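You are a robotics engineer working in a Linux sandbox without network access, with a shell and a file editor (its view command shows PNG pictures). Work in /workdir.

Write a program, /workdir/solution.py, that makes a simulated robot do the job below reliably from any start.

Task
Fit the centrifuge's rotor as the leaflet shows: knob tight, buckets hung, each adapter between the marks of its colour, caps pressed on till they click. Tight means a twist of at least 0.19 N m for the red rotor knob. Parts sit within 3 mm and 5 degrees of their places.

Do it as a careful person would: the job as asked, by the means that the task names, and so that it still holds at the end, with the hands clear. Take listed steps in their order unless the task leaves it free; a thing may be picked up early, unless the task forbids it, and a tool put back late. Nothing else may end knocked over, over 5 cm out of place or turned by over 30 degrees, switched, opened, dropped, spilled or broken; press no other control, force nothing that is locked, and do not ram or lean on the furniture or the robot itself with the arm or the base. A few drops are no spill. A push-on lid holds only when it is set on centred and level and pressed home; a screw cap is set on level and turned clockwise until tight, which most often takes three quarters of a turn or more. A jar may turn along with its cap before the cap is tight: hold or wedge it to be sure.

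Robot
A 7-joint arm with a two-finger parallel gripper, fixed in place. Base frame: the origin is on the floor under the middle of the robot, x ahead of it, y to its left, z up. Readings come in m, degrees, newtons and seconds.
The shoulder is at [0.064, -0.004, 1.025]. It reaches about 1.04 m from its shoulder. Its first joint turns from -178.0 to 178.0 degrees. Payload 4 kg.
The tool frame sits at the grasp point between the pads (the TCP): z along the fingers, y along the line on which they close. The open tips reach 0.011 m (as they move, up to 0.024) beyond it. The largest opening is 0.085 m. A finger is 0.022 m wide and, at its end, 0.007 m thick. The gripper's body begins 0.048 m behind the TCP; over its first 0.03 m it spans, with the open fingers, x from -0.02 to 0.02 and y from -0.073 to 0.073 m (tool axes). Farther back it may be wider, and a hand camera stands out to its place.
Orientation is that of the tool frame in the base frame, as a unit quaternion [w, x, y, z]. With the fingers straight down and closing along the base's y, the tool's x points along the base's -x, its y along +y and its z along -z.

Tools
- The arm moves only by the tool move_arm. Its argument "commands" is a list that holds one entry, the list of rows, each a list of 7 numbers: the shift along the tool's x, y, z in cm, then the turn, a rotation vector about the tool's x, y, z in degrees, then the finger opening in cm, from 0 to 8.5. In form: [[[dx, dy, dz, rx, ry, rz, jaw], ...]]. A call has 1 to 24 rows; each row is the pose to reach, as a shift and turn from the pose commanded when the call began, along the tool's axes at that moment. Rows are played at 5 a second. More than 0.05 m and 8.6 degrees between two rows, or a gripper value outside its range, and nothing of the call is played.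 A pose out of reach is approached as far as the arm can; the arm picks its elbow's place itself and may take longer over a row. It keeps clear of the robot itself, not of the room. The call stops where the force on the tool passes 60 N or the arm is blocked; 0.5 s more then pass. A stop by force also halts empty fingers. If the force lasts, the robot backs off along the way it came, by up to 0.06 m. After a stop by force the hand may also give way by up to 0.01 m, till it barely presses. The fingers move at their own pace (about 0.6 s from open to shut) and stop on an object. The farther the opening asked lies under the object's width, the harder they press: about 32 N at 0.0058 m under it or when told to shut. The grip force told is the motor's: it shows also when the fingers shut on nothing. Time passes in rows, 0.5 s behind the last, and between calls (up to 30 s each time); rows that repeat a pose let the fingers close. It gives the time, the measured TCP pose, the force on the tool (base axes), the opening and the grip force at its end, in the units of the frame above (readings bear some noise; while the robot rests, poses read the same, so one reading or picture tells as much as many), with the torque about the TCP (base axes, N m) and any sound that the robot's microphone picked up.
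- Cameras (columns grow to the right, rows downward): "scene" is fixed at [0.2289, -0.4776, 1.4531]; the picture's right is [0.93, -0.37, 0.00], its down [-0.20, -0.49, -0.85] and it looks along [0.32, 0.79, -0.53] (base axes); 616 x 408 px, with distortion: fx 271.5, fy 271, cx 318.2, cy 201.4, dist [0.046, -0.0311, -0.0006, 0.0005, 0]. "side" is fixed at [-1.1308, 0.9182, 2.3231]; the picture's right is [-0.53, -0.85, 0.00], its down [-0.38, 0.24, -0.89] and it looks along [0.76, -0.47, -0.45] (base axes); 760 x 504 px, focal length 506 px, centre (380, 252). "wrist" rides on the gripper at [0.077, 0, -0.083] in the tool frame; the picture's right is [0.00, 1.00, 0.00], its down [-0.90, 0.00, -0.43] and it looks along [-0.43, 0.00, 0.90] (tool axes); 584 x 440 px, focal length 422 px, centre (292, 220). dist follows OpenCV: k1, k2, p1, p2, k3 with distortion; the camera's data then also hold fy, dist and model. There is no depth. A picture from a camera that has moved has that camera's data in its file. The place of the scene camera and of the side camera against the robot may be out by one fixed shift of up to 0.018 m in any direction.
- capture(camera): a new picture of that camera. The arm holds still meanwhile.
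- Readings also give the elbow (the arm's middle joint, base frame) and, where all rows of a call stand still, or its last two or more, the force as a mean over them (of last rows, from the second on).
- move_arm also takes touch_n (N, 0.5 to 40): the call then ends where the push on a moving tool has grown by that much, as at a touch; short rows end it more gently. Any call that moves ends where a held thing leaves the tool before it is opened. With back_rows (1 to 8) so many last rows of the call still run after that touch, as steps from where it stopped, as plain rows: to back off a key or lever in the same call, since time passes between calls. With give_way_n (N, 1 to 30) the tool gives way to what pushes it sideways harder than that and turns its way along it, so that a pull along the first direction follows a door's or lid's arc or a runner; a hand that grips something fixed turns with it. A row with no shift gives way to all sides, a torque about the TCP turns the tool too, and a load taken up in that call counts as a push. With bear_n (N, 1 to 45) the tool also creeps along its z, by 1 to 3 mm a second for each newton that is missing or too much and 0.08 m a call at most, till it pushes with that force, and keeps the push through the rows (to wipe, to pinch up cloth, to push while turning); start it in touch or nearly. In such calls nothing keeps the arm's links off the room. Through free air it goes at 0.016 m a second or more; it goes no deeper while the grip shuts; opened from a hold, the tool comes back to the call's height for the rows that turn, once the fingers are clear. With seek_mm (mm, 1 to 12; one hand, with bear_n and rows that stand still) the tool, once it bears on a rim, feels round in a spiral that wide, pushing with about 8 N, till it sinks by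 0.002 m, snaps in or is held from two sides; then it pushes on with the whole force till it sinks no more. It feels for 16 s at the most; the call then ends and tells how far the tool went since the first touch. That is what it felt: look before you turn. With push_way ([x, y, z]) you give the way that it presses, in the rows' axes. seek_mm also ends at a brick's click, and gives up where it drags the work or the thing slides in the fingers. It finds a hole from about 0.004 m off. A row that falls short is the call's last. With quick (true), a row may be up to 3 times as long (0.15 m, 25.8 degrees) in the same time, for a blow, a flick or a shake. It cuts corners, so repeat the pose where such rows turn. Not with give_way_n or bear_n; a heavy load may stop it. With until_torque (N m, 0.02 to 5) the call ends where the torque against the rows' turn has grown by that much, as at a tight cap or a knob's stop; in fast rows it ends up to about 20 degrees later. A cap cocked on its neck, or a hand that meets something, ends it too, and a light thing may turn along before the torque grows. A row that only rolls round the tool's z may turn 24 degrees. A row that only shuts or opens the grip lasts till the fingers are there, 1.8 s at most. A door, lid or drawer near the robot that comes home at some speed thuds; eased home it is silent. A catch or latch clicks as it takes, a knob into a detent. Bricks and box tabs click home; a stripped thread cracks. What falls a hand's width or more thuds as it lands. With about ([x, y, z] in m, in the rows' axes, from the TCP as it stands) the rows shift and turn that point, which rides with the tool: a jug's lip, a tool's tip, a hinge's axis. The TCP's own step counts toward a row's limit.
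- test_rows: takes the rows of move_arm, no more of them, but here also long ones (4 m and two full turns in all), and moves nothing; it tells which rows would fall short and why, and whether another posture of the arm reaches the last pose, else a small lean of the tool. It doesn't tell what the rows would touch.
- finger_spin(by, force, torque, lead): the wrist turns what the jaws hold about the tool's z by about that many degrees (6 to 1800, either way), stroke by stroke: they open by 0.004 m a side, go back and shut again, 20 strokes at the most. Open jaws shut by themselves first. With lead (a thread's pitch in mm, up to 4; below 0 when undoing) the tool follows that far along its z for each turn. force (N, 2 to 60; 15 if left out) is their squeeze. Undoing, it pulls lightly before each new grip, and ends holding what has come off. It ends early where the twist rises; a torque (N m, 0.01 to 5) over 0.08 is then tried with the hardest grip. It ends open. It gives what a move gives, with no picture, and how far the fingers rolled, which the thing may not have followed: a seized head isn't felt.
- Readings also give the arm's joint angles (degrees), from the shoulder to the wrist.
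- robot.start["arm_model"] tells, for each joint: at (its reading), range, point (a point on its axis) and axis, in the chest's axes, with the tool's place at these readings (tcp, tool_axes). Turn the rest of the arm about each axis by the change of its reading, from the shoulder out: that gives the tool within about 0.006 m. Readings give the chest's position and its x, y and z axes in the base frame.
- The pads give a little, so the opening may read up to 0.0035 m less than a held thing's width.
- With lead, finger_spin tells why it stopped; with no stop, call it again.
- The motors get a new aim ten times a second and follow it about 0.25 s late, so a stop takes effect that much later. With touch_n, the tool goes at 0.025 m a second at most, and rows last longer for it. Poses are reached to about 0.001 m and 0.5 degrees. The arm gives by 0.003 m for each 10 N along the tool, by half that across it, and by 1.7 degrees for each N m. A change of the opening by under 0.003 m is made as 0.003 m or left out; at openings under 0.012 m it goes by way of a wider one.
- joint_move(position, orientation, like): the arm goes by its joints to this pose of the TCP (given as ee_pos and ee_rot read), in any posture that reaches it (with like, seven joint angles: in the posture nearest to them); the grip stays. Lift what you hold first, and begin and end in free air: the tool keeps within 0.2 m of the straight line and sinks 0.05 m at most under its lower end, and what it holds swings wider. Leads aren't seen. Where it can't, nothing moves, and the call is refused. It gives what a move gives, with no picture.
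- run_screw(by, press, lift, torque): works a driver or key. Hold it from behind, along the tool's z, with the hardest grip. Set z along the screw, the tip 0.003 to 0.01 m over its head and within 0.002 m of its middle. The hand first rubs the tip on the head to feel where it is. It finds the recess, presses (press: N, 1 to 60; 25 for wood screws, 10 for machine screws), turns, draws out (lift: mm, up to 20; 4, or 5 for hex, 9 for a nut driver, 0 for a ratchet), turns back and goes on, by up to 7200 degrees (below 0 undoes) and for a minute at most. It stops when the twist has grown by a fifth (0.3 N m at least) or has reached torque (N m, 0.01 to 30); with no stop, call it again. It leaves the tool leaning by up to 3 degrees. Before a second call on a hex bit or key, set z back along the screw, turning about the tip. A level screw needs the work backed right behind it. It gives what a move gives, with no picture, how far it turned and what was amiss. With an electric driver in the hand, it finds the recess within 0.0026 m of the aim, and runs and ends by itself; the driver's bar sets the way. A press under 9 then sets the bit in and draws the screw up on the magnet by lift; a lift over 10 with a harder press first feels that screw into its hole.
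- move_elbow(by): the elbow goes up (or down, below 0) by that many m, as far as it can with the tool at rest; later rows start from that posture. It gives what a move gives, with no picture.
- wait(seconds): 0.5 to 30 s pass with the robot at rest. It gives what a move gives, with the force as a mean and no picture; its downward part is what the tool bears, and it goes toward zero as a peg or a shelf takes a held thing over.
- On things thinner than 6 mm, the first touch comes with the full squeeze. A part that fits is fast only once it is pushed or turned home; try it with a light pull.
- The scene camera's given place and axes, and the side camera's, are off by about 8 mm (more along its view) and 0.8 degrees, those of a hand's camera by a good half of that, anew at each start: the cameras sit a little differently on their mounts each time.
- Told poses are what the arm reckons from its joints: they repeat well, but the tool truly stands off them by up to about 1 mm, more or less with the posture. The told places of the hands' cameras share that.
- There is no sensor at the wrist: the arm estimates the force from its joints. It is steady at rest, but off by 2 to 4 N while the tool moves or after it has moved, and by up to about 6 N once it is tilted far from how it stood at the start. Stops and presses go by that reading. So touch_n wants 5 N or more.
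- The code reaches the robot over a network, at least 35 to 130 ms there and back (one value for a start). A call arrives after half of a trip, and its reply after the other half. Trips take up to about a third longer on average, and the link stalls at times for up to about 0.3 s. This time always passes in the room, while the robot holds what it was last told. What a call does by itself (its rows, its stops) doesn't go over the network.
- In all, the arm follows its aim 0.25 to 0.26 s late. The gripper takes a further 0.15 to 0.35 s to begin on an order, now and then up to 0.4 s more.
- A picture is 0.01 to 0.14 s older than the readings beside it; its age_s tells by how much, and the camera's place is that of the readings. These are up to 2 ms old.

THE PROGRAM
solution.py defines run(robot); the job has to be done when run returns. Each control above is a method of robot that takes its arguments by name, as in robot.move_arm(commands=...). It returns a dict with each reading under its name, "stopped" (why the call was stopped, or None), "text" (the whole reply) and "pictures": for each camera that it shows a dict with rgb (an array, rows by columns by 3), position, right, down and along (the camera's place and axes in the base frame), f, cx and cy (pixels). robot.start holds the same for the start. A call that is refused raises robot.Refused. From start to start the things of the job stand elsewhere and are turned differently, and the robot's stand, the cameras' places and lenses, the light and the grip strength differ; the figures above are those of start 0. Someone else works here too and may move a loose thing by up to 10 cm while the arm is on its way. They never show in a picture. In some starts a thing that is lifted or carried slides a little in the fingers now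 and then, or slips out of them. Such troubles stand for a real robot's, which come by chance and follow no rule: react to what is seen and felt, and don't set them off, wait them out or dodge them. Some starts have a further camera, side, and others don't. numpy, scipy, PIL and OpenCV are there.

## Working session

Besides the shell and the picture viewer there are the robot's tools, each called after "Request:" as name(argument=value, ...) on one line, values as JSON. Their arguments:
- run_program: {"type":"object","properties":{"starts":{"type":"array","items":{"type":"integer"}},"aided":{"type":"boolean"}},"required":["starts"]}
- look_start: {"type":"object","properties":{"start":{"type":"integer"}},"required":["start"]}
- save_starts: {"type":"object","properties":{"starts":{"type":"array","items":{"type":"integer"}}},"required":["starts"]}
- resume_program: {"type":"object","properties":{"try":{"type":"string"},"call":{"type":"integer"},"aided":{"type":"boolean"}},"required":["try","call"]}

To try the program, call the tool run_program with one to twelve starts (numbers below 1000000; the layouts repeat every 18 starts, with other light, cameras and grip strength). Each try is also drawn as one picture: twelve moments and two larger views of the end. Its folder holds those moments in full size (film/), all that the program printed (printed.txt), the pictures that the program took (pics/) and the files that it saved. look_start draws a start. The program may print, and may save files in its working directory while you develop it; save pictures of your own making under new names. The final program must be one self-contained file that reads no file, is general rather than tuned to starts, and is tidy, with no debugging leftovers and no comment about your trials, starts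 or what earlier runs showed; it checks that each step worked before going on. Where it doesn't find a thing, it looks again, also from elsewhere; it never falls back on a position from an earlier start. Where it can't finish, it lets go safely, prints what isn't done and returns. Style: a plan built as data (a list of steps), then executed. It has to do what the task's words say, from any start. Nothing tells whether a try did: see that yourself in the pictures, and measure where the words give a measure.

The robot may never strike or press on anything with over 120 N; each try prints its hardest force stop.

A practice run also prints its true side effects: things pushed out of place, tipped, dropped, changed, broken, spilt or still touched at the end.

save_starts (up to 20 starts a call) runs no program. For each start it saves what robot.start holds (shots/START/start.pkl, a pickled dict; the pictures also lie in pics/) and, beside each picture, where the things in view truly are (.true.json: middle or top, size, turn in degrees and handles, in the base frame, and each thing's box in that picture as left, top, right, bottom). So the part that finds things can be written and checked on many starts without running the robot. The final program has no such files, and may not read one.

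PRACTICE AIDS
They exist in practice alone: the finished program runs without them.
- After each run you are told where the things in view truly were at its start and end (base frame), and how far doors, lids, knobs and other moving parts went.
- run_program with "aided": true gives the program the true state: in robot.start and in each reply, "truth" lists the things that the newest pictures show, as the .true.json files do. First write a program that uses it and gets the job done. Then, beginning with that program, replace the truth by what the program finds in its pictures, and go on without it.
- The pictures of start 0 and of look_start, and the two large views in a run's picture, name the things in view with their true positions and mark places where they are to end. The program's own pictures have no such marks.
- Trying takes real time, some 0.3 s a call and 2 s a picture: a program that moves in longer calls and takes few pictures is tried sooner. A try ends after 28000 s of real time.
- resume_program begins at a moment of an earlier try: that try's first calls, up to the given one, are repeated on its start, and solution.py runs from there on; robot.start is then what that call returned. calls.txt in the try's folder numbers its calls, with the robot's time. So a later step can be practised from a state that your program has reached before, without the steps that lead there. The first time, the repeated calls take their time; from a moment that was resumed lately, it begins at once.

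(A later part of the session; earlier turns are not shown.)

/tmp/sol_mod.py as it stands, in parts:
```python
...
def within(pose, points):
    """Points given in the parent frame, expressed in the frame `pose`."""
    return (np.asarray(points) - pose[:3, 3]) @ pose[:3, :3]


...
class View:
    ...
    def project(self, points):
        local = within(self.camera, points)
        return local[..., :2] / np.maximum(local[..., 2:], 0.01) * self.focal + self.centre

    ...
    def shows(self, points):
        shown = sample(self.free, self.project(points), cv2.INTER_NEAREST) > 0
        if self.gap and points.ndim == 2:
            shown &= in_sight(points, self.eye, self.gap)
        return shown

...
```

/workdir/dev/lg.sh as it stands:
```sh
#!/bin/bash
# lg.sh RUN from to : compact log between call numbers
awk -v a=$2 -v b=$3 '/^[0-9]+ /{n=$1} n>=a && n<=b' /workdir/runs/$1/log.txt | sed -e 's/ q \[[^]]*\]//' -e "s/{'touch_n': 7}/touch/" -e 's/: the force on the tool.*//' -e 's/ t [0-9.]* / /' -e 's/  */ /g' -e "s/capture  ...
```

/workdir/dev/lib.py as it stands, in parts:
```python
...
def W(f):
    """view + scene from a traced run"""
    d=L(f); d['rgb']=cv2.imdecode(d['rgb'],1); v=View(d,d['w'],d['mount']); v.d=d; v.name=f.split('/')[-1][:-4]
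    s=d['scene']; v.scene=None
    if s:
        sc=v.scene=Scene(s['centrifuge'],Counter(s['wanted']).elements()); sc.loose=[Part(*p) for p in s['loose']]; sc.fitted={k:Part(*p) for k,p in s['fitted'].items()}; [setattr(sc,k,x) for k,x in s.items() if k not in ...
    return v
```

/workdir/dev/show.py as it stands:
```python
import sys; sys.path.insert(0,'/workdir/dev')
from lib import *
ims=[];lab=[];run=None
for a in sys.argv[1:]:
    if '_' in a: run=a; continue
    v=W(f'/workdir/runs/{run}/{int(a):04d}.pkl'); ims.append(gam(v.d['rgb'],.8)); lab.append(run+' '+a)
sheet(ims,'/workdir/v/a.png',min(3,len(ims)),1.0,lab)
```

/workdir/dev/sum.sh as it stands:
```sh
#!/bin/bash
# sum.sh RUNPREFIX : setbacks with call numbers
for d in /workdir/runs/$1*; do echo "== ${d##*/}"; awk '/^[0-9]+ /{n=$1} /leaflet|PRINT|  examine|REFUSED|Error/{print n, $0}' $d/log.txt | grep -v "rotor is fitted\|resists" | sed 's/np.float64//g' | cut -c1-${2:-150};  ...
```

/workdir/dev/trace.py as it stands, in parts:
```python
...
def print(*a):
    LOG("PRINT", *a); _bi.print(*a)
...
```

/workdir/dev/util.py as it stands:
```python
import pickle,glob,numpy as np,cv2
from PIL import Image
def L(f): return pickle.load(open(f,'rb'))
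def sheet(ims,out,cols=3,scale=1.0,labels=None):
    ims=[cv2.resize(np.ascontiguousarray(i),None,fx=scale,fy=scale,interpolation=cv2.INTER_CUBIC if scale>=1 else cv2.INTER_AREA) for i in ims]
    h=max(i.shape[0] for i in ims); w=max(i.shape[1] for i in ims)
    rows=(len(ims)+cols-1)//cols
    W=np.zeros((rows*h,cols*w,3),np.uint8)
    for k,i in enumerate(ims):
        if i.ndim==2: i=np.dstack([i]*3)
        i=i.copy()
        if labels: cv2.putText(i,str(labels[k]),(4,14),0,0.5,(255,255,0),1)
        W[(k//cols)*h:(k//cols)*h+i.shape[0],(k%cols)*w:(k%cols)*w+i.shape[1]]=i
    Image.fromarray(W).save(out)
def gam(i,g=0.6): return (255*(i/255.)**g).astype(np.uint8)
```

View /workdir/v/a.png

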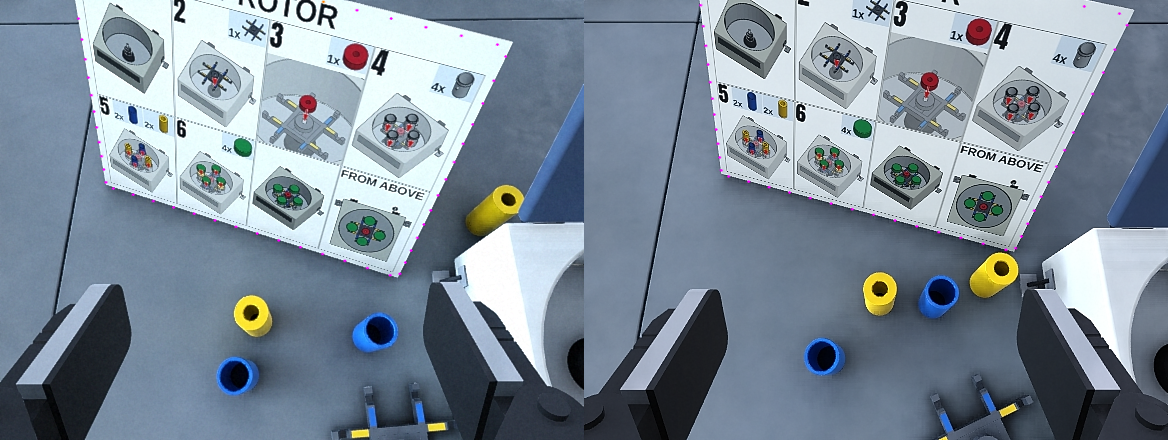

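Request:
run_program(starts=[18,19,20,21,22,23,24,25,26,27,28,30], aided=true)

```text
start 18: the program ran to its end; ended at 998 s after 481 calls; force stops 0; side effects: none; picture: runs/019_start18/film.png
truly, at the start (base frame, m): rotor middle [0.313, 0.303, 0.755], turned 81.0 degrees; rotor bucket middle [0.55, -0.043, 0.778], turned -59.0 degrees; yellow tube adapter middle [0.486, 0.4, 0.783], turned 22.0 degrees; rotor bucket middle [0.584, -0.119, 0.778], turned -47.0 degrees; blue tube adapter middle [0.531, 0.463, 0.783], turned -49.0 degrees; rotor bucket middle [0.609, 0.023, 0.778], turned -42.0 degrees; yellow tube adapter middle [0.397, 0.509, 0.783], turned -61.0 degrees; rotor bucket middle [0.672, -0.065, 0.778], turned -42.0 degrees; blue tube adapter middle [0.331, 0.541, 0.783], turned -64.0 degrees; red rotor knob middle [0.212, 0.402, 0.75], turned -38.0 degrees; green bucket cap middle [0.736, 0.054, 0.753], turned -47.0 degrees; green bucket cap middle [0.832, 0.0, 0.753], turned 119.0 degrees; green bucket cap middle [0.684, -0.23, 0.753], turned 175.0 degrees; green bucket cap middle [0.72, -0.131, 0.753], turned -109.0 degrees; swing-out centrifuge lid middle [0.672, 0.279, 1.038], turned to 115.0 degrees (shut 0.0, open 115.0)
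truly, at the end (base frame, m): rotor middle [0.524, 0.164, 0.847], turned 127.0 degrees; rotor bucket middle [0.574, 0.201, 0.828], turned -143.0 degrees; rotor bucket middle [0.475, 0.126, 0.828], turned 35.0 degrees; rotor bucket middle [0.487, 0.213, 0.828], turned -52.0 degrees; rotor bucket middle [0.562, 0.114, 0.828], turned -53.0 degrees; red rotor knob middle [0.524, 0.164, 0.872], turned -80.0 degrees; green bucket cap middle [0.574, 0.201, 0.873], turned -167.0 degrees; green bucket cap middle [0.562, 0.114, 0.873], turned 119.0 degrees; green bucket cap middle [0.475, 0.126, 0.873], turned -146.0 degrees; green bucket cap middle [0.487, 0.213, 0.873], turned -89.0 degrees; swing-out centrifuge lid middle [0.672, 0.279, 1.038], turned to 115.0 degrees (shut 0.0, open 115.0)
truly, parts that move: swing-out centrifuge lid turns from 0 (shut) to 115 (open) degrees: 115 at the start, 115 to 115 on the way, 115 at the end
The knob resists with about 0.48 N m.
hang bucket 4: things have moved around the bucket
The rotor is fitted.
calls 481 cpu 106

start 19: the program ran to its end; ended at 900 s after 461 calls; force stops 0; side effects: none; picture: runs/019_start19/film.png
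truly, at the start (base frame, m): rotor middle [0.232, 0.474, 0.755], turned -34.0 degrees; rotor bucket middle [0.507, 0.113, 0.778], turned 76.0 degrees; yellow tube adapter middle [0.392, 0.605, 0.783], turned -60.0 degrees; rotor bucket middle [0.567, 0.044, 0.778], turned -48.0 degrees; rotor bucket middle [0.581, 0.186, 0.778], turned -53.0 degrees; yellow tube adapter middle [0.22, 0.682, 0.783], turned -73.0 degrees; rotor bucket middle [0.623, 0.105, 0.778], turned -54.0 degrees; blue tube adapter middle [0.145, 0.629, 0.783], turned -43.0 degrees; red rotor knob middle [0.081, 0.575, 0.75], turned -58.0 degrees; green bucket cap middle [0.695, 0.343, 0.753], turned 172.0 degrees; green bucket cap middle [0.69, 0.174, 0.753], turned -83.0 degrees; green bucket cap middle [0.661, -0.015, 0.753], turned -62.0 degrees; green bucket cap middle [0.749, 0.101, 0.753], turned -16.0 degrees
truly, at the end (base frame, m): rotor middle [0.444, 0.343, 0.847], turned -49.0 degrees; rotor bucket middle [0.485, 0.296, 0.828], turned 132.0 degrees; rotor bucket middle [0.397, 0.302, 0.828], turned 42.0 degrees; rotor bucket middle [0.491, 0.384, 0.828], turned -140.0 degrees; rotor bucket middle [0.404, 0.389, 0.828], turned -48.0 degrees; red rotor knob middle [0.444, 0.343, 0.872], turned -115.0 degrees; green bucket cap middle [0.397, 0.302, 0.873], turned -130.0 degrees; green bucket cap middle [0.404, 0.389, 0.873], turned -22.0 degrees; green bucket cap middle [0.485, 0.296, 0.873], turned -23.0 degrees; green bucket cap middle [0.491, 0.384, 0.873], turned -140.0 degrees; swing-out centrifuge lid middle [0.581, 0.47, 1.038], turned to 115.0 degrees (shut 0.0, open 115.0)
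truly, parts that move: swing-out centrifuge lid turns from 0 (shut) to 115 (open) degrees: 115 at the start, 115 to 115 on the way, 115 at the end
The knob resists with about 0.54 N m.
The rotor is fitted.
calls 461 cpu 109

start 20: the program ran to its end; ended at 1224 s after 577 calls; force stops 0; side effects: none; picture: runs/019_start20/film.png
truly, at the start (base frame, m): rotor middle [0.28, 0.507, 0.755], turned 33.0 degrees; rotor bucket middle [0.544, 0.125, 0.778], turned -11.0 degrees; yellow tube adapter middle [0.421, 0.536, 0.783], turned -26.0 degrees; rotor bucket middle [0.589, 0.038, 0.778], turned -50.0 degrees; blue tube adapter middle [0.387, 0.599, 0.783], turned -39.0 degrees; rotor bucket middle [0.608, 0.2, 0.778], turned -39.0 degrees; yellow tube adapter middle [0.317, 0.648, 0.783], turned -43.0 degrees; rotor bucket middle [0.659, 0.097, 0.778], turned -152.0 degrees; blue tube adapter middle [0.215, 0.655, 0.783], turned -74.0 degrees; red rotor knob middle [0.113, 0.552, 0.75], turned -142.0 degrees; green bucket cap middle [0.721, 0.258, 0.753], turned -145.0 degrees; green bucket cap middle [0.731, 0.163, 0.753], turned -73.0 degrees; green bucket cap middle [0.68, -0.053, 0.753], turned -27.0 degrees; green bucket cap middle [0.767, 0.053, 0.753], turned -24.0 degrees; swing-out centrifuge lid middle [0.646, 0.472, 1.038], turned to 115.0 degrees (shut 0.0, open 115.0)
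truly, at the end (base frame, m): 
truly, parts that move: swing-out centrifuge lid turns from 0 (shut) to 115 (open) degrees: 115 at the start, 115 to 115 on the way, 115 at the end
The knob resists with about 0.52 N m.
set cap 2 on: the part slipped out of the fingers
Not done: set cap 4 on; press cap 1 till it clicks; press cap 2 till it clicks; press cap 3 till it clicks; press cap 4 till it clicks; check that every part sits in its place
calls 577 cpu 237

start 21: the program ran to its end; ended at 904 s after 451 calls; force stops 0; side effects: none; picture: runs/019_start21/film.png
truly, at the start (base frame, m): rotor middle [0.3, 0.433, 0.755], turned 142.0 degrees; rotor bucket middle [0.565, 0.058, 0.778], turned 87.0 degrees; yellow tube adapter middle [0.435, 0.492, 0.783], turned -59.0 degrees; rotor bucket middle [0.614, -0.022, 0.778], turned -58.0 degrees; blue tube adapter middle [0.394, 0.544, 0.783], turned 134.0 degrees; rotor bucket middle [0.643, 0.119, 0.778], turned 123.0 degrees; yellow tube adapter middle [0.345, 0.651, 0.783], turned -58.0 degrees; rotor bucket middle [0.689, 0.06, 0.778], turned -43.0 degrees; blue tube adapter middle [0.234, 0.561, 0.783], turned -54.0 degrees; red rotor knob middle [0.129, 0.486, 0.75], turned 94.0 degrees; green bucket cap middle [0.71, 0.175, 0.753], turned 8.0 degrees; green bucket cap middle [0.817, 0.117, 0.753], turned -53.0 degrees; green bucket cap middle [0.655, -0.114, 0.753], turned -58.0 degrees; green bucket cap middle [0.778, -0.03, 0.753], turned -76.0 degrees
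truly, at the end (base frame, m): rotor middle [0.506, 0.284, 0.847], turned 130.0 degrees; rotor bucket middle [0.459, 0.243, 0.828], turned 40.0 degrees; rotor bucket middle [0.554, 0.325, 0.828], turned -141.0 degrees; rotor bucket middle [0.466, 0.331, 0.828], turned 129.0 degrees; rotor bucket middle [0.546, 0.237, 0.828], turned -50.0 degrees; red rotor knob middle [0.506, 0.284, 0.872], turned 55.0 degrees; green bucket cap middle [0.546, 0.237, 0.873], turned 49.0 degrees; green bucket cap middle [0.466, 0.331, 0.873], turned -52.0 degrees; green bucket cap middle [0.459, 0.243, 0.873], turned -17.0 degrees; green bucket cap middle [0.554, 0.325, 0.873], turned 165.0 degrees; swing-out centrifuge lid middle [0.648, 0.406, 1.038], turned to 115.0 degrees (shut 0.0, open 115.0)
truly, parts that move: swing-out centrifuge lid turns from 0 (shut) to 115 (open) degrees: 115 at the start, 115 to 115 on the way, 115 at the end
The knob resists with about 0.42 N m.
The rotor is fitted.
calls 451 cpu 111

start 22: the program ran to its end; ended at 951 s after 471 calls; force stops 0; side effects: none; picture: runs/019_start22/film.png
truly, at the start (base frame, m): rotor middle [0.168, 0.458, 0.755], turned -38.0 degrees; rotor bucket middle [0.455, 0.141, 0.778], turned 98.0 degrees; yellow tube adapter middle [0.33, 0.594, 0.783], turned -71.0 degrees; rotor bucket middle [0.552, 0.069, 0.778], turned 49.0 degrees; blue tube adapter middle [0.231, 0.586, 0.783], turned -43.0 degrees; rotor bucket middle [0.538, 0.194, 0.778], turned -59.0 degrees; yellow tube adapter middle [0.178, 0.632, 0.783], turned -5.0 degrees; rotor bucket middle [0.602, 0.13, 0.778], turned -46.0 degrees; blue tube adapter middle [0.083, 0.606, 0.783], turned -160.0 degrees; red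 rotor knob middle [0.039, 0.519, 0.75], turned -66.0 degrees; green bucket cap middle [0.612, 0.283, 0.753], turned -37.0 degrees; green bucket cap middle [0.692, 0.195, 0.753], turned -51.0 degrees; green bucket cap middle [0.589, -0.022, 0.753], turned -43.0 degrees; green bucket cap middle [0.724, 0.105, 0.753], turned -34.0 degrees; swing-out centrifuge lid middle [0.513, 0.486, 1.038], turned to 115.0 degrees (shut 0.0, open 115.0)
truly, at the end (base frame, m): rotor middle [0.392, 0.343, 0.847], turned -40.0 degrees; rotor bucket middle [0.432, 0.391, 0.828], turned 50.0 degrees; yellow tube adapter middle [0.345, 0.382, 0.837], turned -132.0 degrees; rotor bucket middle [0.353, 0.295, 0.828], turned 50.0 degrees; blue tube adapter middle [0.352, 0.296, 0.837], turned -82.0 degrees; rotor bucket middle [0.345, 0.382, 0.828], turned -41.0 degrees; yellow tube adapter middle [0.44, 0.304, 0.837], turned -45.0 degrees; rotor bucket middle [0.44, 0.303, 0.828], turned -39.0 degrees; blue tube adapter middle [0.432, 0.391, 0.837], turned -1.0 degrees; red rotor knob middle [0.391, 0.343, 0.872], turned -117.0 degrees; green bucket cap middle [0.345, 0.382, 0.873], turned 63.0 degrees; green bucket cap middle [0.44, 0.303, 0.873], turned -32.0 degrees; green bucket cap middle [0.353, 0.295, 0.873], turned -2.0 degrees; green bucket cap middle [0.432, 0.391, 0.873], turned -154.0 degrees; swing-out centrifuge lid middle [0.513, 0.486, 1.038], turned to 115.0 degrees (shut 0.0, open 115.0)
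truly, parts that move: swing-out centrifuge lid turns from 0 (shut) to 115 (open) degrees: 115 at the start, 115 to 115 on the way, 115 at the end
The knob resists with about 0.53 N m.
hang bucket 3: things have moved around the bucket
put yellow adapter 2 between the yellow marks: there is no free way to a pose
The rotor is fitted.
calls 471 cpu 118

start 23: the program ran to its end; ended at 1197 s after 440 calls; force stops 0; side effects: none; picture: runs/019_start23/film.png
truly, at the start (base frame, m): rotor middle [0.229, 0.437, 0.755], turned 35.0 degrees; rotor bucket middle [0.472, 0.044, 0.778], turned -57.0 degrees; rotor bucket middle [0.536, -0.026, 0.778], turned -50.0 degrees; blue tube adapter middle [0.373, 0.643, 0.783], turned 55.0 degrees; rotor bucket middle [0.548, 0.141, 0.778], turned -61.0 degrees; yellow tube adapter middle [0.275, 0.679, 0.783], turned -46.0 degrees; rotor bucket middle [0.605, 0.061, 0.778], turned -18.0 degrees; blue tube adapter middle [0.161, 0.614, 0.783], turned -76.0 degrees; red rotor knob middle [0.095, 0.535, 0.75], turned -74.0 degrees; green bucket cap middle [0.685, 0.252, 0.753], turned 34.0 degrees; green bucket cap middle [0.69, 0.124, 0.753], turned -40.0 degrees; green bucket cap middle [0.622, -0.059, 0.753], turned -42.0 degrees; green bucket cap middle [0.766, 0.035, 0.753], turned -46.0 degrees; swing-out centrifuge lid middle [0.587, 0.429, 1.038], turned to 115.0 degrees (shut 0.0, open 115.0)
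truly, at the end (base frame, m): rotor middle [0.445, 0.308, 0.847], turned -49.0 degrees; rotor bucket middle [0.405, 0.356, 0.828], turned -49.0 degrees; rotor bucket middle [0.486, 0.262, 0.828], turned -51.0 degrees; blue tube adapter middle [0.373, 0.643, 0.783], turned 55.0 degrees; rotor bucket middle [0.491, 0.349, 0.828], turned -139.0 degrees; yellow tube adapter middle [0.275, 0.679, 0.783], turned -46.0 degrees; rotor bucket middle [0.684, -0.018, 0.764], turned 152.0 degrees; blue tube adapter middle [0.161, 0.614, 0.783], turned -76.0 degrees; red rotor knob middle [0.444, 0.308, 0.872], turned -114.0 degrees; green bucket cap middle [0.685, 0.252, 0.753], turned 34.0 degrees; green bucket cap middle [0.69, 0.124, 0.753], turned -40.0 degrees; green bucket cap middle [0.624, -0.075, 0.753], turned -39.0 degrees; green bucket cap middle [0.766, 0.035, 0.753], turned -46.0 degrees
truly, parts that move: swing-out centrifuge lid turns from 0 (shut) to 115 (open) degrees: 115 at the start, 115 to 115 on the way, 115 at the end
set the knob on the stud: things have moved around the knob
The knob resists with about 0.60 N m.
hang bucket 1: the part slipped out of the fingers
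hang bucket 2: the part slipped out of the fingers
hang bucket 4: the part was not found
hang bucket 4: the part was not found
hang bucket 4: the part was not found
hang bucket 4: the part was not found
hang bucket 4: the part was not found
hang bucket 4: the part was not found
hang bucket 4: the part was not found
hang bucket 4: the part was not found
hang bucket 4: the part was not found
hang bucket 4: the part was not found
hang bucket 4: the part was not found
hang bucket 4: the part was not found
Not done: hang bucket 4; put blue adapter 1 between the blue marks; put blue adapter 2 between the blue marks; put yellow adapter 1 between the yellow marks; put yellow adapter 2 between the yellow marks; set cap 1 on; set cap 2 on; set cap 3 on; set cap 4 on; press cap 1 till it clicks; press cap 2 till it clicks; press cap 3 till it clicks; press cap 4 till it clicks; check that every part sits in its place
calls 440 cpu 140

start 24: the program ran to its end; ended at 934 s after 453 calls; force stops 0; side effects: none; picture: runs/019_start24/film.png
truly, at the start (base frame, m): rotor middle [0.287, 0.455, 0.755], turned -24.0 degrees; rotor bucket middle [0.555, 0.106, 0.778], turned -35.0 degrees; yellow tube adapter middle [0.402, 0.539, 0.783], turned -46.0 degrees; rotor bucket middle [0.608, 0.053, 0.778], turned -45.0 degrees; blue tube adapter middle [0.356, 0.573, 0.783], turned -39.0 degrees; rotor bucket middle [0.614, 0.225, 0.778], turned -170.0 degrees; yellow tube adapter middle [0.231, 0.68, 0.783], turned 107.0 degrees; rotor bucket middle [0.671, 0.12, 0.778], turned -55.0 degrees; blue tube adapter middle [0.199, 0.607, 0.783], turned -116.0 degrees; red rotor knob middle [0.133, 0.505, 0.75], turned -52.0 degrees; green bucket cap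 middle [0.758, 0.327, 0.753], turned -73.0 degrees; green bucket cap middle [0.808, 0.182, 0.753], turned -73.0 degrees; green bucket cap middle [0.734, -0.009, 0.753], turned 136.0 degrees; green bucket cap middle [0.775, 0.08, 0.753], turned 66.0 degrees; swing-out centrifuge lid middle [0.627, 0.483, 1.038], turned to 115.0 degrees (shut 0.0, open 115.0)
truly, at the end (base frame, m): rotor middle [0.499, 0.346, 0.847], turned -44.0 degrees; rotor bucket middle [0.453, 0.388, 0.828], turned -44.0 degrees; rotor bucket middle [0.456, 0.302, 0.828], turned 46.0 degrees; rotor bucket middle [0.541, 0.392, 0.828], turned 46.0 degrees; rotor bucket middle [0.544, 0.303, 0.828], turned -42.0 degrees; red rotor knob middle [0.499, 0.346, 0.872], turned -86.0 degrees; green bucket cap middle [0.456, 0.302, 0.873], turned 106.0 degrees; green bucket cap middle [0.453, 0.389, 0.873], turned -30.0 degrees; green bucket cap middle [0.544, 0.303, 0.873], turned 176.0 degrees; green bucket cap middle [0.541, 0.392, 0.873], turned -54.0 degrees; swing-out centrifuge lid middle [0.627, 0.483, 1.038], turned to 115.0 degrees (shut 0.0, open 115.0)
truly, parts that move: swing-out centrifuge lid turns from 0 (shut) to 115 (open) degrees: 115 at the start, 115 to 115 on the way, 115 at the end
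The knob resists with about 0.57 N m.
The rotor is fitted.
calls 453 cpu 104

start 25: the program ran to its end; ended at 1038 s after 491 calls; force stops 0; side effects: none; picture: runs/019_start25/film.png
truly, at the start (base frame, m): rotor middle [0.233, 0.425, 0.755], turned -64.0 degrees; rotor bucket middle [0.473, 0.008, 0.778], turned -50.0 degrees; yellow tube adapter middle [0.377, 0.497, 0.783], turned -77.0 degrees; rotor bucket middle [0.53, -0.035, 0.778], turned -50.0 degrees; blue tube adapter middle [0.339, 0.571, 0.783], turned -72.0 degrees; rotor bucket middle [0.535, 0.075, 0.778], turned -69.0 degrees; yellow tube adapter middle [0.281, 0.63, 0.783], turned -138.0 degrees; rotor bucket middle [0.622, 0.04, 0.778], turned -64.0 degrees; blue tube adapter middle [0.15, 0.595, 0.783], turned -69.0 degrees; red rotor knob middle [0.06, 0.508, 0.75], turned -52.0 degrees; green bucket cap middle [0.685, 0.24, 0.753], turned -66.0 degrees; green bucket cap middle [0.586, 0.186, 0.753], turned -62.0 degrees; green bucket cap middle [0.592, -0.094, 0.753], turned 154.0 degrees; green bucket cap middle [0.716, -0.054, 0.753], turned -39.0 degrees; swing-out centrifuge lid middle [0.583, 0.392, 1.038], turned to 115.0 degrees (shut 0.0, open 115.0)
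truly, at the end (base frame, m): rotor middle [0.438, 0.272, 0.847], turned -52.0 degrees; rotor bucket middle [0.487, 0.31, 0.828], turned -143.0 degrees; rotor bucket middle [0.39, 0.233, 0.828], turned 38.0 degrees; rotor bucket middle [0.477, 0.223, 0.828], turned -51.0 degrees; rotor bucket middle [0.4, 0.32, 0.828], turned -53.0 degrees; red rotor knob middle [0.438, 0.272, 0.872], turned -108.0 degrees; green bucket cap middle [0.4, 0.32, 0.873], turned 35.0 degrees; green bucket cap middle [0.39, 0.233, 0.873], turned -3.0 degrees; green bucket cap middle [0.477, 0.223, 0.873], turned -166.0 degrees; green bucket cap middle [0.487, 0.31, 0.873], turned -159.0 degrees; swing-out centrifuge lid middle [0.583, 0.392, 1.038], turned to 115.0 degrees (shut 0.0, open 115.0)
truly, parts that move: swing-out centrifuge lid turns from 0 (shut) to 115 (open) degrees: 115 at the start, 115 to 115 on the way, 115 at the end
set the rotor on the spindle: the part slipped out of the fingers
The knob resists with about 0.34 N m.
set cap 2 on: there is no free way to a pose
The rotor is fitted.
calls 491 cpu 144

start 26: the program ran to its end; ended at 929 s after 454 calls; force stops 0; side effects: none; picture: runs/019_start26/film.png
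truly, at the start (base frame, m): rotor middle [0.205, 0.504, 0.755], turned -47.0 degrees; rotor bucket middle [0.476, 0.16, 0.778], turned -53.0 degrees; yellow tube adapter middle [0.347, 0.577, 0.783], turned -58.0 degrees; rotor bucket middle [0.565, 0.076, 0.778], turned -46.0 degrees; blue tube adapter middle [0.42, 0.646, 0.783], turned -56.0 degrees; rotor bucket middle [0.538, 0.217, 0.778], turned -39.0 degrees; yellow tube adapter middle [0.248, 0.729, 0.783], turned -57.0 degrees; rotor bucket middle [0.604, 0.152, 0.778], turned -43.0 degrees; blue tube adapter middle [0.125, 0.614, 0.783], turned 151.0 degrees; red rotor knob middle [0.023, 0.532, 0.75], turned -38.0 degrees; green bucket cap middle [0.623, 0.252, 0.753], turned -51.0 degrees; green bucket cap middle [0.7, 0.358, 0.753], turned 26.0 degrees; green bucket cap middle [0.626, -0.011, 0.753], turned -59.0 degrees; green bucket cap middle [0.72, 0.212, 0.753], turned -25.0 degrees; swing-out centrifuge lid middle [0.561, 0.49, 1.038], turned to 115.0 degrees (shut 0.0, open 115.0)
truly, at the end (base frame, m): rotor middle [0.429, 0.356, 0.847], turned -43.0 degrees; rotor bucket middle [0.472, 0.401, 0.828], turned -134.0 degrees; rotor bucket middle [0.387, 0.311, 0.828], turned 48.0 degrees; rotor bucket middle [0.474, 0.312, 0.828], turned -43.0 degrees; rotor bucket middle [0.385, 0.399, 0.828], turned -42.0 degrees; red rotor knob middle [0.429, 0.357, 0.872], turned -94.0 degrees; green bucket cap middle [0.474, 0.312, 0.873], turned 8.0 degrees; green bucket cap middle [0.385, 0.399, 0.873], turned 166.0 degrees; green bucket cap middle [0.387, 0.311, 0.873], turned -18.0 degrees; green bucket cap middle [0.472, 0.401, 0.873], turned 155.0 degrees; swing-out centrifuge lid middle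 [0.561, 0.49, 1.038], turned to 115.0 degrees (shut 0.0, open 115.0)
truly, parts that move: swing-out centrifuge lid turns from 0 (shut) to 115 (open) degrees: 115 at the start, 115 to 115 on the way, 115 at the end
The knob resists with about 0.44 N m.
The rotor is fitted.
calls 454 cpu 104

start 27: the program ran to its end; ended at 1315 s after 602 calls; force stops 0; side effects: none; picture: runs/019_start27/film.png
truly, at the start (base frame, m): rotor middle [0.242, 0.416, 0.755], turned -70.0 degrees; rotor bucket middle [0.461, 0.051, 0.778], turned -7.0 degrees; yellow tube adapter middle [0.398, 0.497, 0.783], turned -61.0 degrees; rotor bucket middle [0.539, -0.026, 0.778], turned -50.0 degrees; blue tube adapter middle [0.368, 0.571, 0.783], turned -149.0 degrees; rotor bucket middle [0.56, 0.128, 0.778], turned -27.0 degrees; yellow tube adapter middle [0.247, 0.643, 0.783], turned -59.0 degrees; rotor bucket middle [0.629, 0.042, 0.778], turned -57.0 degrees; blue tube adapter middle [0.192, 0.615, 0.783], turned -41.0 degrees; red rotor knob middle [0.13, 0.537, 0.75], turned -20.0 degrees; green bucket cap middle [0.698, 0.246, 0.753], turned -45.0 degrees; green bucket cap middle [0.724, 0.083, 0.753], turned -46.0 degrees; green bucket cap middle [0.59, -0.11, 0.753], turned -36.0 degrees; green bucket cap middle [0.708, -0.064, 0.753], turned 20.0 degrees; swing-out centrifuge lid middle [0.598, 0.392, 1.038], turned to 115.0 degrees (shut 0.0, open 115.0)
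truly, at the end (base frame, m): 
truly, parts that move: swing-out centrifuge lid turns from 0 (shut) to 115 (open) degrees: 115 at the start, 115 to 115 on the way, 115 at the end
set the rotor on the spindle: the part slipped out of the fingers
set the rotor on the spindle: things have moved around the rotor
The knob resists with about 0.34 N m.
set cap 4 on: the part slipped out of the fingers
Not done: set cap 4 on; press cap 1 till it clicks; press cap 2 till it clicks; press cap 3 till it clicks; press cap 4 till it clicks; check that every part sits in its place
calls 602 cpu 256

start 28: the program ran to its end; ended at 1032 s after 489 calls; force stops 0; side effects: none; picture: runs/019_start28/film.png
truly, at the start (base frame, m): rotor middle [0.291, 0.34, 0.755], turned -48.0 degrees; rotor bucket middle [0.556, 0.021, 0.778], turned -49.0 degrees; yellow tube adapter middle [0.432, 0.477, 0.783], turned -56.0 degrees; rotor bucket middle [0.593, -0.046, 0.778], turned -64.0 degrees; blue tube adapter middle [0.373, 0.509, 0.783], turned -27.0 degrees; rotor bucket middle [0.602, 0.102, 0.778], turned -44.0 degrees; yellow tube adapter middle [0.45, 0.554, 0.783], turned -61.0 degrees; rotor bucket middle [0.656, 0.051, 0.778], turned -59.0 degrees; blue tube adapter middle [0.235, 0.485, 0.783], turned -36.0 degrees; red rotor knob middle [0.138, 0.486, 0.75], turned -44.0 degrees; green bucket cap middle [0.759, 0.268, 0.753], turned 37.0 degrees; green bucket cap middle [0.773, 0.111, 0.753], turned -70.0 degrees; green bucket cap middle [0.679, -0.087, 0.753], turned -65.0 degrees; green bucket cap middle [0.822, 0.024, 0.753], turned -65.0 degrees; swing-out centrifuge lid middle [0.636, 0.367, 1.038], turned to 115.0 degrees (shut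 0.0, open 115.0)
truly, at the end (base frame, m): rotor middle [0.497, 0.241, 0.847], turned -47.0 degrees; rotor bucket middle [0.538, 0.196, 0.828], turned -47.0 degrees; rotor bucket middle [0.451, 0.199, 0.828], turned -136.0 degrees; rotor bucket middle [0.543, 0.284, 0.828], turned -137.0 degrees; rotor bucket middle [0.456, 0.288, 0.828], turned -46.0 degrees; red rotor knob middle [0.496, 0.241, 0.872], turned -82.0 degrees; green bucket cap middle [0.451, 0.199, 0.873], turned -144.0 degrees; green bucket cap middle [0.543, 0.284, 0.873], turned 150.0 degrees; green bucket cap middle [0.456, 0.288, 0.873], turned -45.0 degrees; green bucket cap middle [0.538, 0.196, 0.873], turned -26.0 degrees; swing-out centrifuge lid middle [0.636, 0.367, 1.038], turned to 115.0 degrees (shut 0.0, open 115.0)
truly, parts that move: swing-out centrifuge lid turns from 0 (shut) to 115 (open) degrees: 115 at the start, 115 to 115 on the way, 115 at the end
set the rotor on the spindle: the part slipped out of the fingers
The knob resists with about 0.49 N m.
The rotor is fitted.
calls 489 cpu 115

start 30: the program ran to its end; ended at 971 s after 473 calls; force stops 0; side effects: none; picture: runs/019_start30/film.png
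truly, at the start (base frame, m): rotor middle [0.287, 0.429, 0.755], turned -30.0 degrees; rotor bucket middle [0.567, 0.101, 0.778], turned -26.0 degrees; yellow tube adapter middle [0.421, 0.588, 0.783], turned -17.0 degrees; rotor bucket middle [0.673, 0.051, 0.778], turned -28.0 degrees; blue tube adapter middle [0.36, 0.557, 0.783], turned -149.0 degrees; rotor bucket middle [0.644, 0.183, 0.778], turned -33.0 degrees; yellow tube adapter middle [0.368, 0.641, 0.783], turned -29.0 degrees; rotor bucket middle [0.726, 0.127, 0.778], turned -10.0 degrees; blue tube adapter middle [0.259, 0.617, 0.783], turned 57.0 degrees; red rotor knob middle [0.113, 0.505, 0.75], turned -21.0 degrees; green bucket cap middle [0.771, 0.37, 0.753], turned -23.0 degrees; green bucket cap middle [0.712, 0.235, 0.753], turned -42.0 degrees; green bucket cap middle [0.73, -0.042, 0.753], turned -60.0 degrees; green bucket cap middle [0.804, 0.188, 0.753], turned -33.0 degrees
truly, at the end (base frame, m): rotor middle [0.525, 0.331, 0.847], turned -39.0 degrees; rotor bucket middle [0.485, 0.284, 0.828], turned 52.0 degrees; yellow tube adapter middle [0.574, 0.292, 0.837], turned -57.0 degrees; rotor bucket middle [0.477, 0.369, 0.828], turned -40.0 degrees; blue tube adapter middle [0.564, 0.379, 0.837], turned 50.0 degrees; rotor bucket middle [0.573, 0.292, 0.828], turned -39.0 degrees; yellow tube adapter middle [0.477, 0.369, 0.837], turned -49.0 degrees; rotor bucket middle [0.564, 0.379, 0.828], turned -129.0 degrees; blue tube adapter middle [0.485, 0.284, 0.837], turned 16.0 degrees; red rotor knob middle [0.526, 0.33, 0.872], turned -71.0 degrees; green bucket cap middle [0.485, 0.284, 0.873], turned 178.0 degrees; green bucket cap middle [0.564, 0.379, 0.873], turned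 -101.0 degrees; green bucket cap middle [0.477, 0.369, 0.873], turned -39.0 degrees; green bucket cap middle [0.573, 0.292, 0.873], turned -32.0 degrees; swing-out centrifuge lid middle [0.647, 0.473, 1.038], turned to 115.0 degrees (shut 0.0, open 115.0)
truly, parts that move: swing-out centrifuge lid turns from 0 (shut) to 115 (open) degrees: 115 at the start, 115 to 115 on the way, 115 at the end
The knob resists with about 0.43 N m.
The rotor is fitted.
calls 473 cpu 111
```

```bash
cd /workdir; dev/sum.sh 019 260 | grep -v "not found\|Not done" | head -70; grep -B3 -A0 "left the tool" runs/019*/log.txt | grep "left the tool" | cut -c1-120
```

```text
== 019_start18
20    leaflet 9.900001
192 PRINT hang bucket 4: things have moved around the bucket
201    examine bucket [((0.63), 100), ((0.69), 21), ((0.2), -68), ((0.2), -65)]
== 019_start19
20    leaflet 10.184126
== 019_start20
18    leaflet 10.079797
341 PRINT set cap 2 on: the part slipped out of the fingers
349    examine cap [((0.77), 68), ((0.89), 121), ((0.24), -44), ((0.19), -71)]
== 019_start21
20    leaflet 11.4
== 019_start22
17 17 REFUSED joint_move it found no way there; nothing moved {'position': [0.139064341047868, 0.5156617753514522, 1.1312397334266744], 'orientation': [-0.09293277341205729, 0.8846553350828152, 0.410703762199036, 0.20017706524727777], 'like': [90.7919308281814
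18 18 REFUSED joint_move it found no way there; nothing moved {'position': [0.12911193058250647, 0.5751966192550051, 1.1720102281219498], 'orientation': [-0.1622074689023221, 0.8371524455222459, 0.38682090831035554, 0.3510471547846197], 'like': [100.1379170860
19 19 REFUSED joint_move it found no way there; nothing moved {'position': [0.09133989765805327, 0.530814246103687, 1.1408932219283001], 'orientation': [-0.18879560219482502, 0.8106253726044054, 0.3745636109736766, 0.4085888241450356], 'like': [110.66415783695
20 20 REFUSED joint_move it found no way there; nothing moved {'position': [0.22429342473315284, 0.41851519535309434, 1.0480597547870265], 'orientation': [0.11704614885007214, 0.8260321963094461, 0.4879191812903601, 0.2567214097587193], 'like': [90.20515397789
21 21 REFUSED joint_move it found no way there; nothing moved {'position': [0.14241206742783763, 0.5908243626071754, 1.1156286708747953], 'orientation': [-0.1622074689023221, 0.8371524455222459, 0.38682090831035554, 0.3510471547846197], 'like': [98.01643814656
22 22 REFUSED joint_move it found no way there; nothing moved {'position': [0.10959623767747224, 0.5522655589504107, 1.0879163663567644], 'orientation': [-0.18879560219482502, 0.8106253726044054, 0.3745636109736766, 0.4085888241450356], 'like': [106.9493376972
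24 24 REFUSED joint_move it found no way there; nothing moved {'position': [0.07959943036502565, 0.5170191241569235, 1.0534270603510711], 'orientation': [-0.21446394229110224, 0.7801490143550135, 0.3604814773753363, 0.4641398898254217], 'like': [116.6624182438
154 PRINT hang bucket 3: things have moved around the bucket
164    examine bucket [((0.8), 95), ((0.32), -16), ((0.1), -88), ((0.11), -85)]
294 PRINT put yellow adapter 2 between the yellow marks: there is no free way to a pose
== 019_start23
20    leaflet 10.627796
56 PRINT set the knob on the stud: things have moved around the knob
63 63 REFUSED joint_move it found no way there; nothing moved {'position': [0.04329028641626759, 0.4461441130113532, 0.9217046541107006], 'orientation': [0.10886687485196468, 3.050980832433864e-12, 0.9940563382223195, -3.3406798340993297e-13], 'like': [100.461
65    examine knob [((0.99), 143), ((0.38), -14), ((0.39), -27), ((0.48), 8)]
134 PRINT hang bucket 1: the part slipped out of the fingers
189 PRINT hang bucket 2: the part slipped out of the fingers
198    examine bucket [((0.8), 97), ((0.48), 18), ((0.22), -63), ((0.25), -49)]
== 019_start24
18    leaflet 10.0418415
== 019_start25
20    leaflet 10.614944
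36 PRINT set the rotor on the spindle: the part slipped out of the fingers
45    examine rotor [((0.99), 218), ((0.16), -138), ((0.15), -93), ((0.16), -96)]
354 PRINT set cap 2 on: there is no free way to a pose
== 019_start26
20    leaflet 9.477409
== 019_start27
20    leaflet 11.0557575
37 PRINT set the rotor on the spindle: the part slipped out of the fingers
45    examine rotor [((1.0), 264), ((0.13), -174), ((0.11), -113), ((0.18), -85)]
50 PRINT set the rotor on the spindle: things have moved around the rotor
59    examine rotor [((1.0), 261), ((0.1), -194), ((0.15), -99), ((0.13), -101)]
429 PRINT set cap 4 on: the part slipped out of the fingers
436    examine cap [((0.91), 76), ((0.93), 113), ((0.2), -56), ((0.13), -71)]
455    examine cap [((0.98), 92), ((0.93), 125), ((0.17), -56), ((0.22), -51)]
== 019_start28
20    leaflet 9.6
37 PRINT set the rotor on the spindle: the part slipped out of the fingers
45    examine rotor [((1.0), 253), ((0.15), -168), ((0.2), -81), ((0.09), -115)]
== 019_start30
18    leaflet 11.7
runs/019_start20/log.txt:341 joint_move  t 761.1 [0.7379, 0.1362, 0.9375] F [-2.1, 5.4, -0.3] M 0.11 w 0.0044 q [11, 56,
runs/019_start23/log.txt:134 move_arm  t 414.5 [0.633, 0.0871, 0.941] F [0.7, -0.4, 2.8] M -0.05 w 0.0389 q [8, 41, 0, 6
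runs/019_start23/log.txt:189 move_arm  t 534.9 [0.6169, 0.0453, 0.8322] F [-0.8, 0.7, 2.5] M 0.06 w 0.0389 q [5, 45, 1, 
runs/019_start25/log.txt:36 move_arm  t 81.9 [0.2792, 0.4635, 0.7936] F [-1.8, -0.2, 2.2] M -0.05 w 0.0248 q [64, 44, -1
runs/019_start27/log.txt:37 move_arm  t 78.9 [0.3013, 0.4634, 0.8679] F [2.0, 0.9, -1.9] M -0.09 w 0.0 q [61, 39, -2, 86
runs/019_start27/log.txt:429 joint_move  t 920.2 [0.5645, 0.1636, 0.9438] F [0.5, 3.5, -0.1] M 0.07 w 0.004 q [18, 35, 0
runs/019_start28/log.txt:37 move_arm  t 81.1 [0.2904, 0.3392, 0.8586] F [0.5, 1.8, 1.3] M 0.05 w 0.0 q [53, 28, -3, 110,
```

```bash
cd /workdir && dev/lg.sh 019_start20 336 376 200 | grep -v "share\|move_arm"; grep -c "STEP set cap" runs/019_start20/log.txt;  dev/lg.sh 019_start20 398 425 200 | grep -v "share\|move_arm\|inspect"; python dev/show.py 019_start20 345 347 349 019_start27 434 436 455
```

```text
340 cap
 held cap in cf [ 5.2 -396.6 172.6 -1.5 -5.8 -40.9] in hand [ 0.3 -0.3 11.2] [0.1 0.1]
341 joint_move [0.7379, 0.1362, 0.9375] F [-2.1, 5.4, -0.3] M 0.11 w 0.0044 thud the held thing left the tool; the commanded pose is now the 
PRINT set cap 2 on: the part slipped out of the fingers
342 joint_move [0.676, 0.1009, 1.1323] F [-0.5, -0.2, 0.7] M 0.19 w 0.0 
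344 cap
 loose cap(104,-210) cap(-131,-419) cap(34,-301 t180) missing {}
345 joint_move [0.6367, 0.1439, 0.925] F [0.0, 0.0, 0.4] M 0.16 w 0.0848 
346 cap
347 joint_move [0.722, 0.1455, 0.9395] F [-1.5, 0.5, -0.3] M 0.26 w 0.0848 
348 joint_move [0.7624, 0.1441, 0.9452] F [-0.6, 0.4, -0.6] M 0.12 w 0.0848 
349 cap
 examine cap [(np.float64(0.77), 68), (np.float64(0.89), 121), (np.float64(0.24), -44), (np.float64(0.19), -71)]
STEP set cap 2 on
 grasp cap [ 104. -211. 13.] merit 11.8 lean 0 twist 31 open 0.067 away [0. 0. 0.17]
 grasp cap [-132. -419. 13.] merit 12.0 lean 0 twist 5 open 0.067 away [0. 0. 0.17]
350 joint_move [0.7206, 0.2594, 0.9359] F [-0.6, 0.1, 0.5] M 0.2 w 0.0848 
352 cap
 loose cap(104,-211) cap(34,-302 t180) cap(-131,-419) missing {}
354 cap
 loose cap(104,-210) cap(34,-302 t180) cap(-131,-419) missing {}
356 cap
 loose cap(104,-210) cap(34,-302 t180) cap(-131,-419) missing {}
361 cap
 held cap in cf [ 106.4 -211.6 172.8 -0.3 -6.2 -40.8] in hand [ 0.3 -0.3 10.5] [-0.5 -0.1]
362 joint_move [0.6857, 0.2446, 0.9855] F [0.2, 0.0, 0.0] M 0.0 w 0.0507 
363 joint_move [0.4635, 0.3972, 0.9356] F [-0.4, 0.0, -0.3] M 0.15 w 0.0507 
364 cap
 held cap in cf [ 0.5 63.5 172.7 -0.1 -0.5 39. ] in hand [ 0.2 -0.2 10.4] [-1.1 -0.1]
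366 cap
 held cap in cf [ 0.3 63. 144.7 -0. 0.5 38.9] in hand [ 0.2 -0.3 10.5] [-0.4 0. ]
368 cap
 held cap in cf [ 0.7 63.3 121. 0.3 0. 38.9] in hand [ 0.2 -0.2 10.5] [-0.3 0.2]
371 joint_move [0.5081, 0.293, 0.9722] F [-0.7, 0.3, 1.4] M 0.01 w 0.0588 
373 cap
374 joint_move [0.4488, 0.3615, 0.9725] F [-1.1, -0.5, 0.3] M 0.05 w 0.0853 
375 cap
 inspect ('rotor', None) 1.0 [-0.3 0.5 92.5 0. 0. 89.6]
 inspect ('knob', None) 0.98 [ 0.1 0.2 122.3 0. -0. 0. ]
 inspect ('bucket', 2) 0.58 [ -0.9 -61.9 50.8 -0. -0. -89.8]
 inspect ('bucket', 1) 0.5 [-61.9 0.9 50.2 0. 0. -0.2]
 inspect ('blue adapter', 1) 0.98 [-63.3 1.3 54. -0. -0. -81.1]
 inspect ('yellow adapter', 2) 0.96 [ -0.4 -61.5 54.3 0. -0. -121.1]
 inspect ('cap', 3) 0.95 [ 62.7 2. 121. 0. -0. -161.1]
 inspect ('cap', 0) 0.98 [ 0.8 63.4 121.4 -0. -0. 38.9]
STEP set cap 3 on
 grasp cap [-132. -419. 13.] merit 12.0 lean 0 twist 5 open 0.067 away [0. 0. 0.17]
376 joint_move [0.6802, -0.054, 0.9353] F [-1.4, 1.3, -0.7] M 0.18 w 0.0848 
16
398 cap
399 joint_move [0.4493, 0.361, 0.9722] F [-1.0, -0.2, -0.3] M 0.13 w 0.0853 
400 cap
STEP set cap 4 on
 grasp cap [ 35. -302. 13.] None
401 joint_move [0.729, 0.1437, 0.9609] F [0.2, 1.2, -0.5] M 0.13 w 0.0853 
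403 cap
 loose cap(34,-301 t180) missing {}
405 cap
 loose cap(34,-301 t180) missing {}
407 cap
 loose cap(34,-301 t180) missing {}
413 joint_move [0.6755, 0.1008, 1.1326] F [-0.2, 0.0, 1.0] M 0.16 w 0.0 
415 cap
 loose cap(-1,-284 t180) missing {}
STEP set cap 4 on
 grasp cap [ -2. -284. 13.] None
416 joint_move [0.6897, 0.1335, 0.9617] F [-0.3, 0.8, 0.9] M 0.25 w 0.0848 
418 cap
 loose cap(-1,-284 t180) missing {}
420 cap
 loose cap(-1,-284 t180) missing {}
422 cap
 loose cap(-1,-284 t180) missing {}Traceback (most recent call last):
  File "/workdir/dev/show.py", line 6, in <module>
    v=W(f'/workdir/runs/{run}/{int(a):04d}.pkl'); ims.append(gam(v.d['rgb'],.8)); lab.append(run+' '+a)
  File "/workdir/dev/lib.py", line 24, in W
    d=L(f); d['rgb']=cv2.imdecode(d['rgb'],1); v=View(d,d['w'],d['mount']); v.d=d; v.name=f.split('/')[-1][:-4]
  File "/workdir/dev/util.py", line 3, in L
    def L(f): return pickle.load(open(f,'rb'))
                                 ~~~~^^^^^^^^
FileNotFoundError: [Errno 2] No such file or directory: '/workdir/runs/019_start20/0345.pkl'
```

View /workdir/v/a.png

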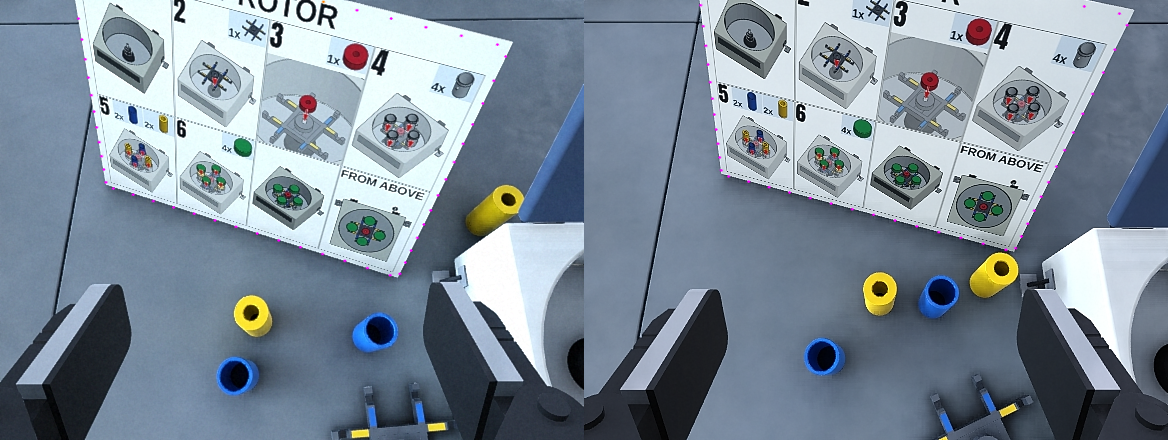

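```bash
cd /workdir && grep -n "capture" runs/019_start23/log.txt | awk -F'[: ]' '$2>134 && $2<155 {printf "%s ", $2}'; python dev/show.py 019_start20 346 349 019_start27 436 455 019_start23 138 140
```

```text
138 140 142 144 146 148 150 152 
```

View /workdir/v/a.png

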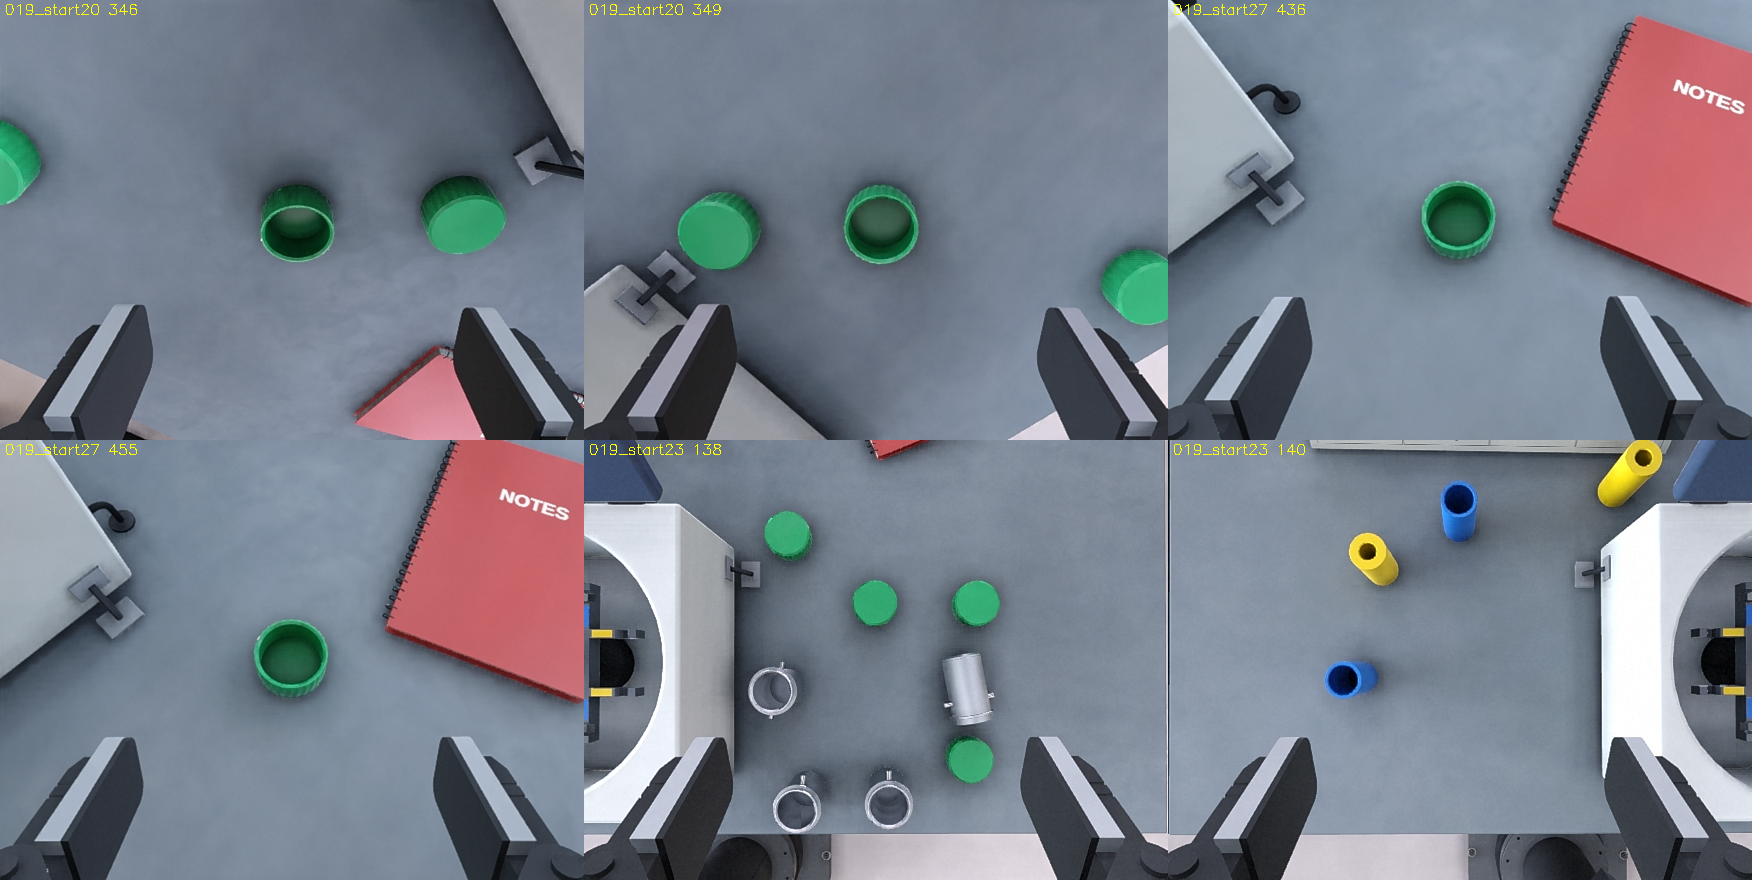

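```bash
cd /workdir && cat > /tmp/a.py <<'E'
import sys; sys.path.insert(0,'/workdir/dev')
from lib import *
ims=[];lab=[]
for f in sorted(glob.glob('runs/019_start23/0*.pkl')):
    n=int(f[-8:-4])
    if not 136<n<262: continue
    v=W(f); c=np.array([0.684,-0.018,0.764])
    if not v.shows(c[None])[0]: continue
    if n==138: print([t for t in v.d['truth'] if t['name']=='rotor bucket' and t['centre'][2]<.77])
    u=v.project(c); r=.07*v.focal/within(v.camera,c)[2]
    ims.append(cv2.resize(cv2.getRectSubPix(v.d['rgb'],(int(2*r),)*2,tuple(u.tolist())),(260,260),interpolation=cv2.INTER_CUBIC)); lab.append(n)
sheet(ims[:12],'v/a.png',6,1,lab)
E
OMP_NUM_THREADS=1 python /tmp/a.py
```

```text
[{'name': 'rotor bucket', 'centre': [0.684, -0.018, 0.764], 'size': [0.05, 0.062, 0.076], 'yaw': 152.0, 'tilt': 87, 'foot_top_z': [0.73, 0.797]}]
```

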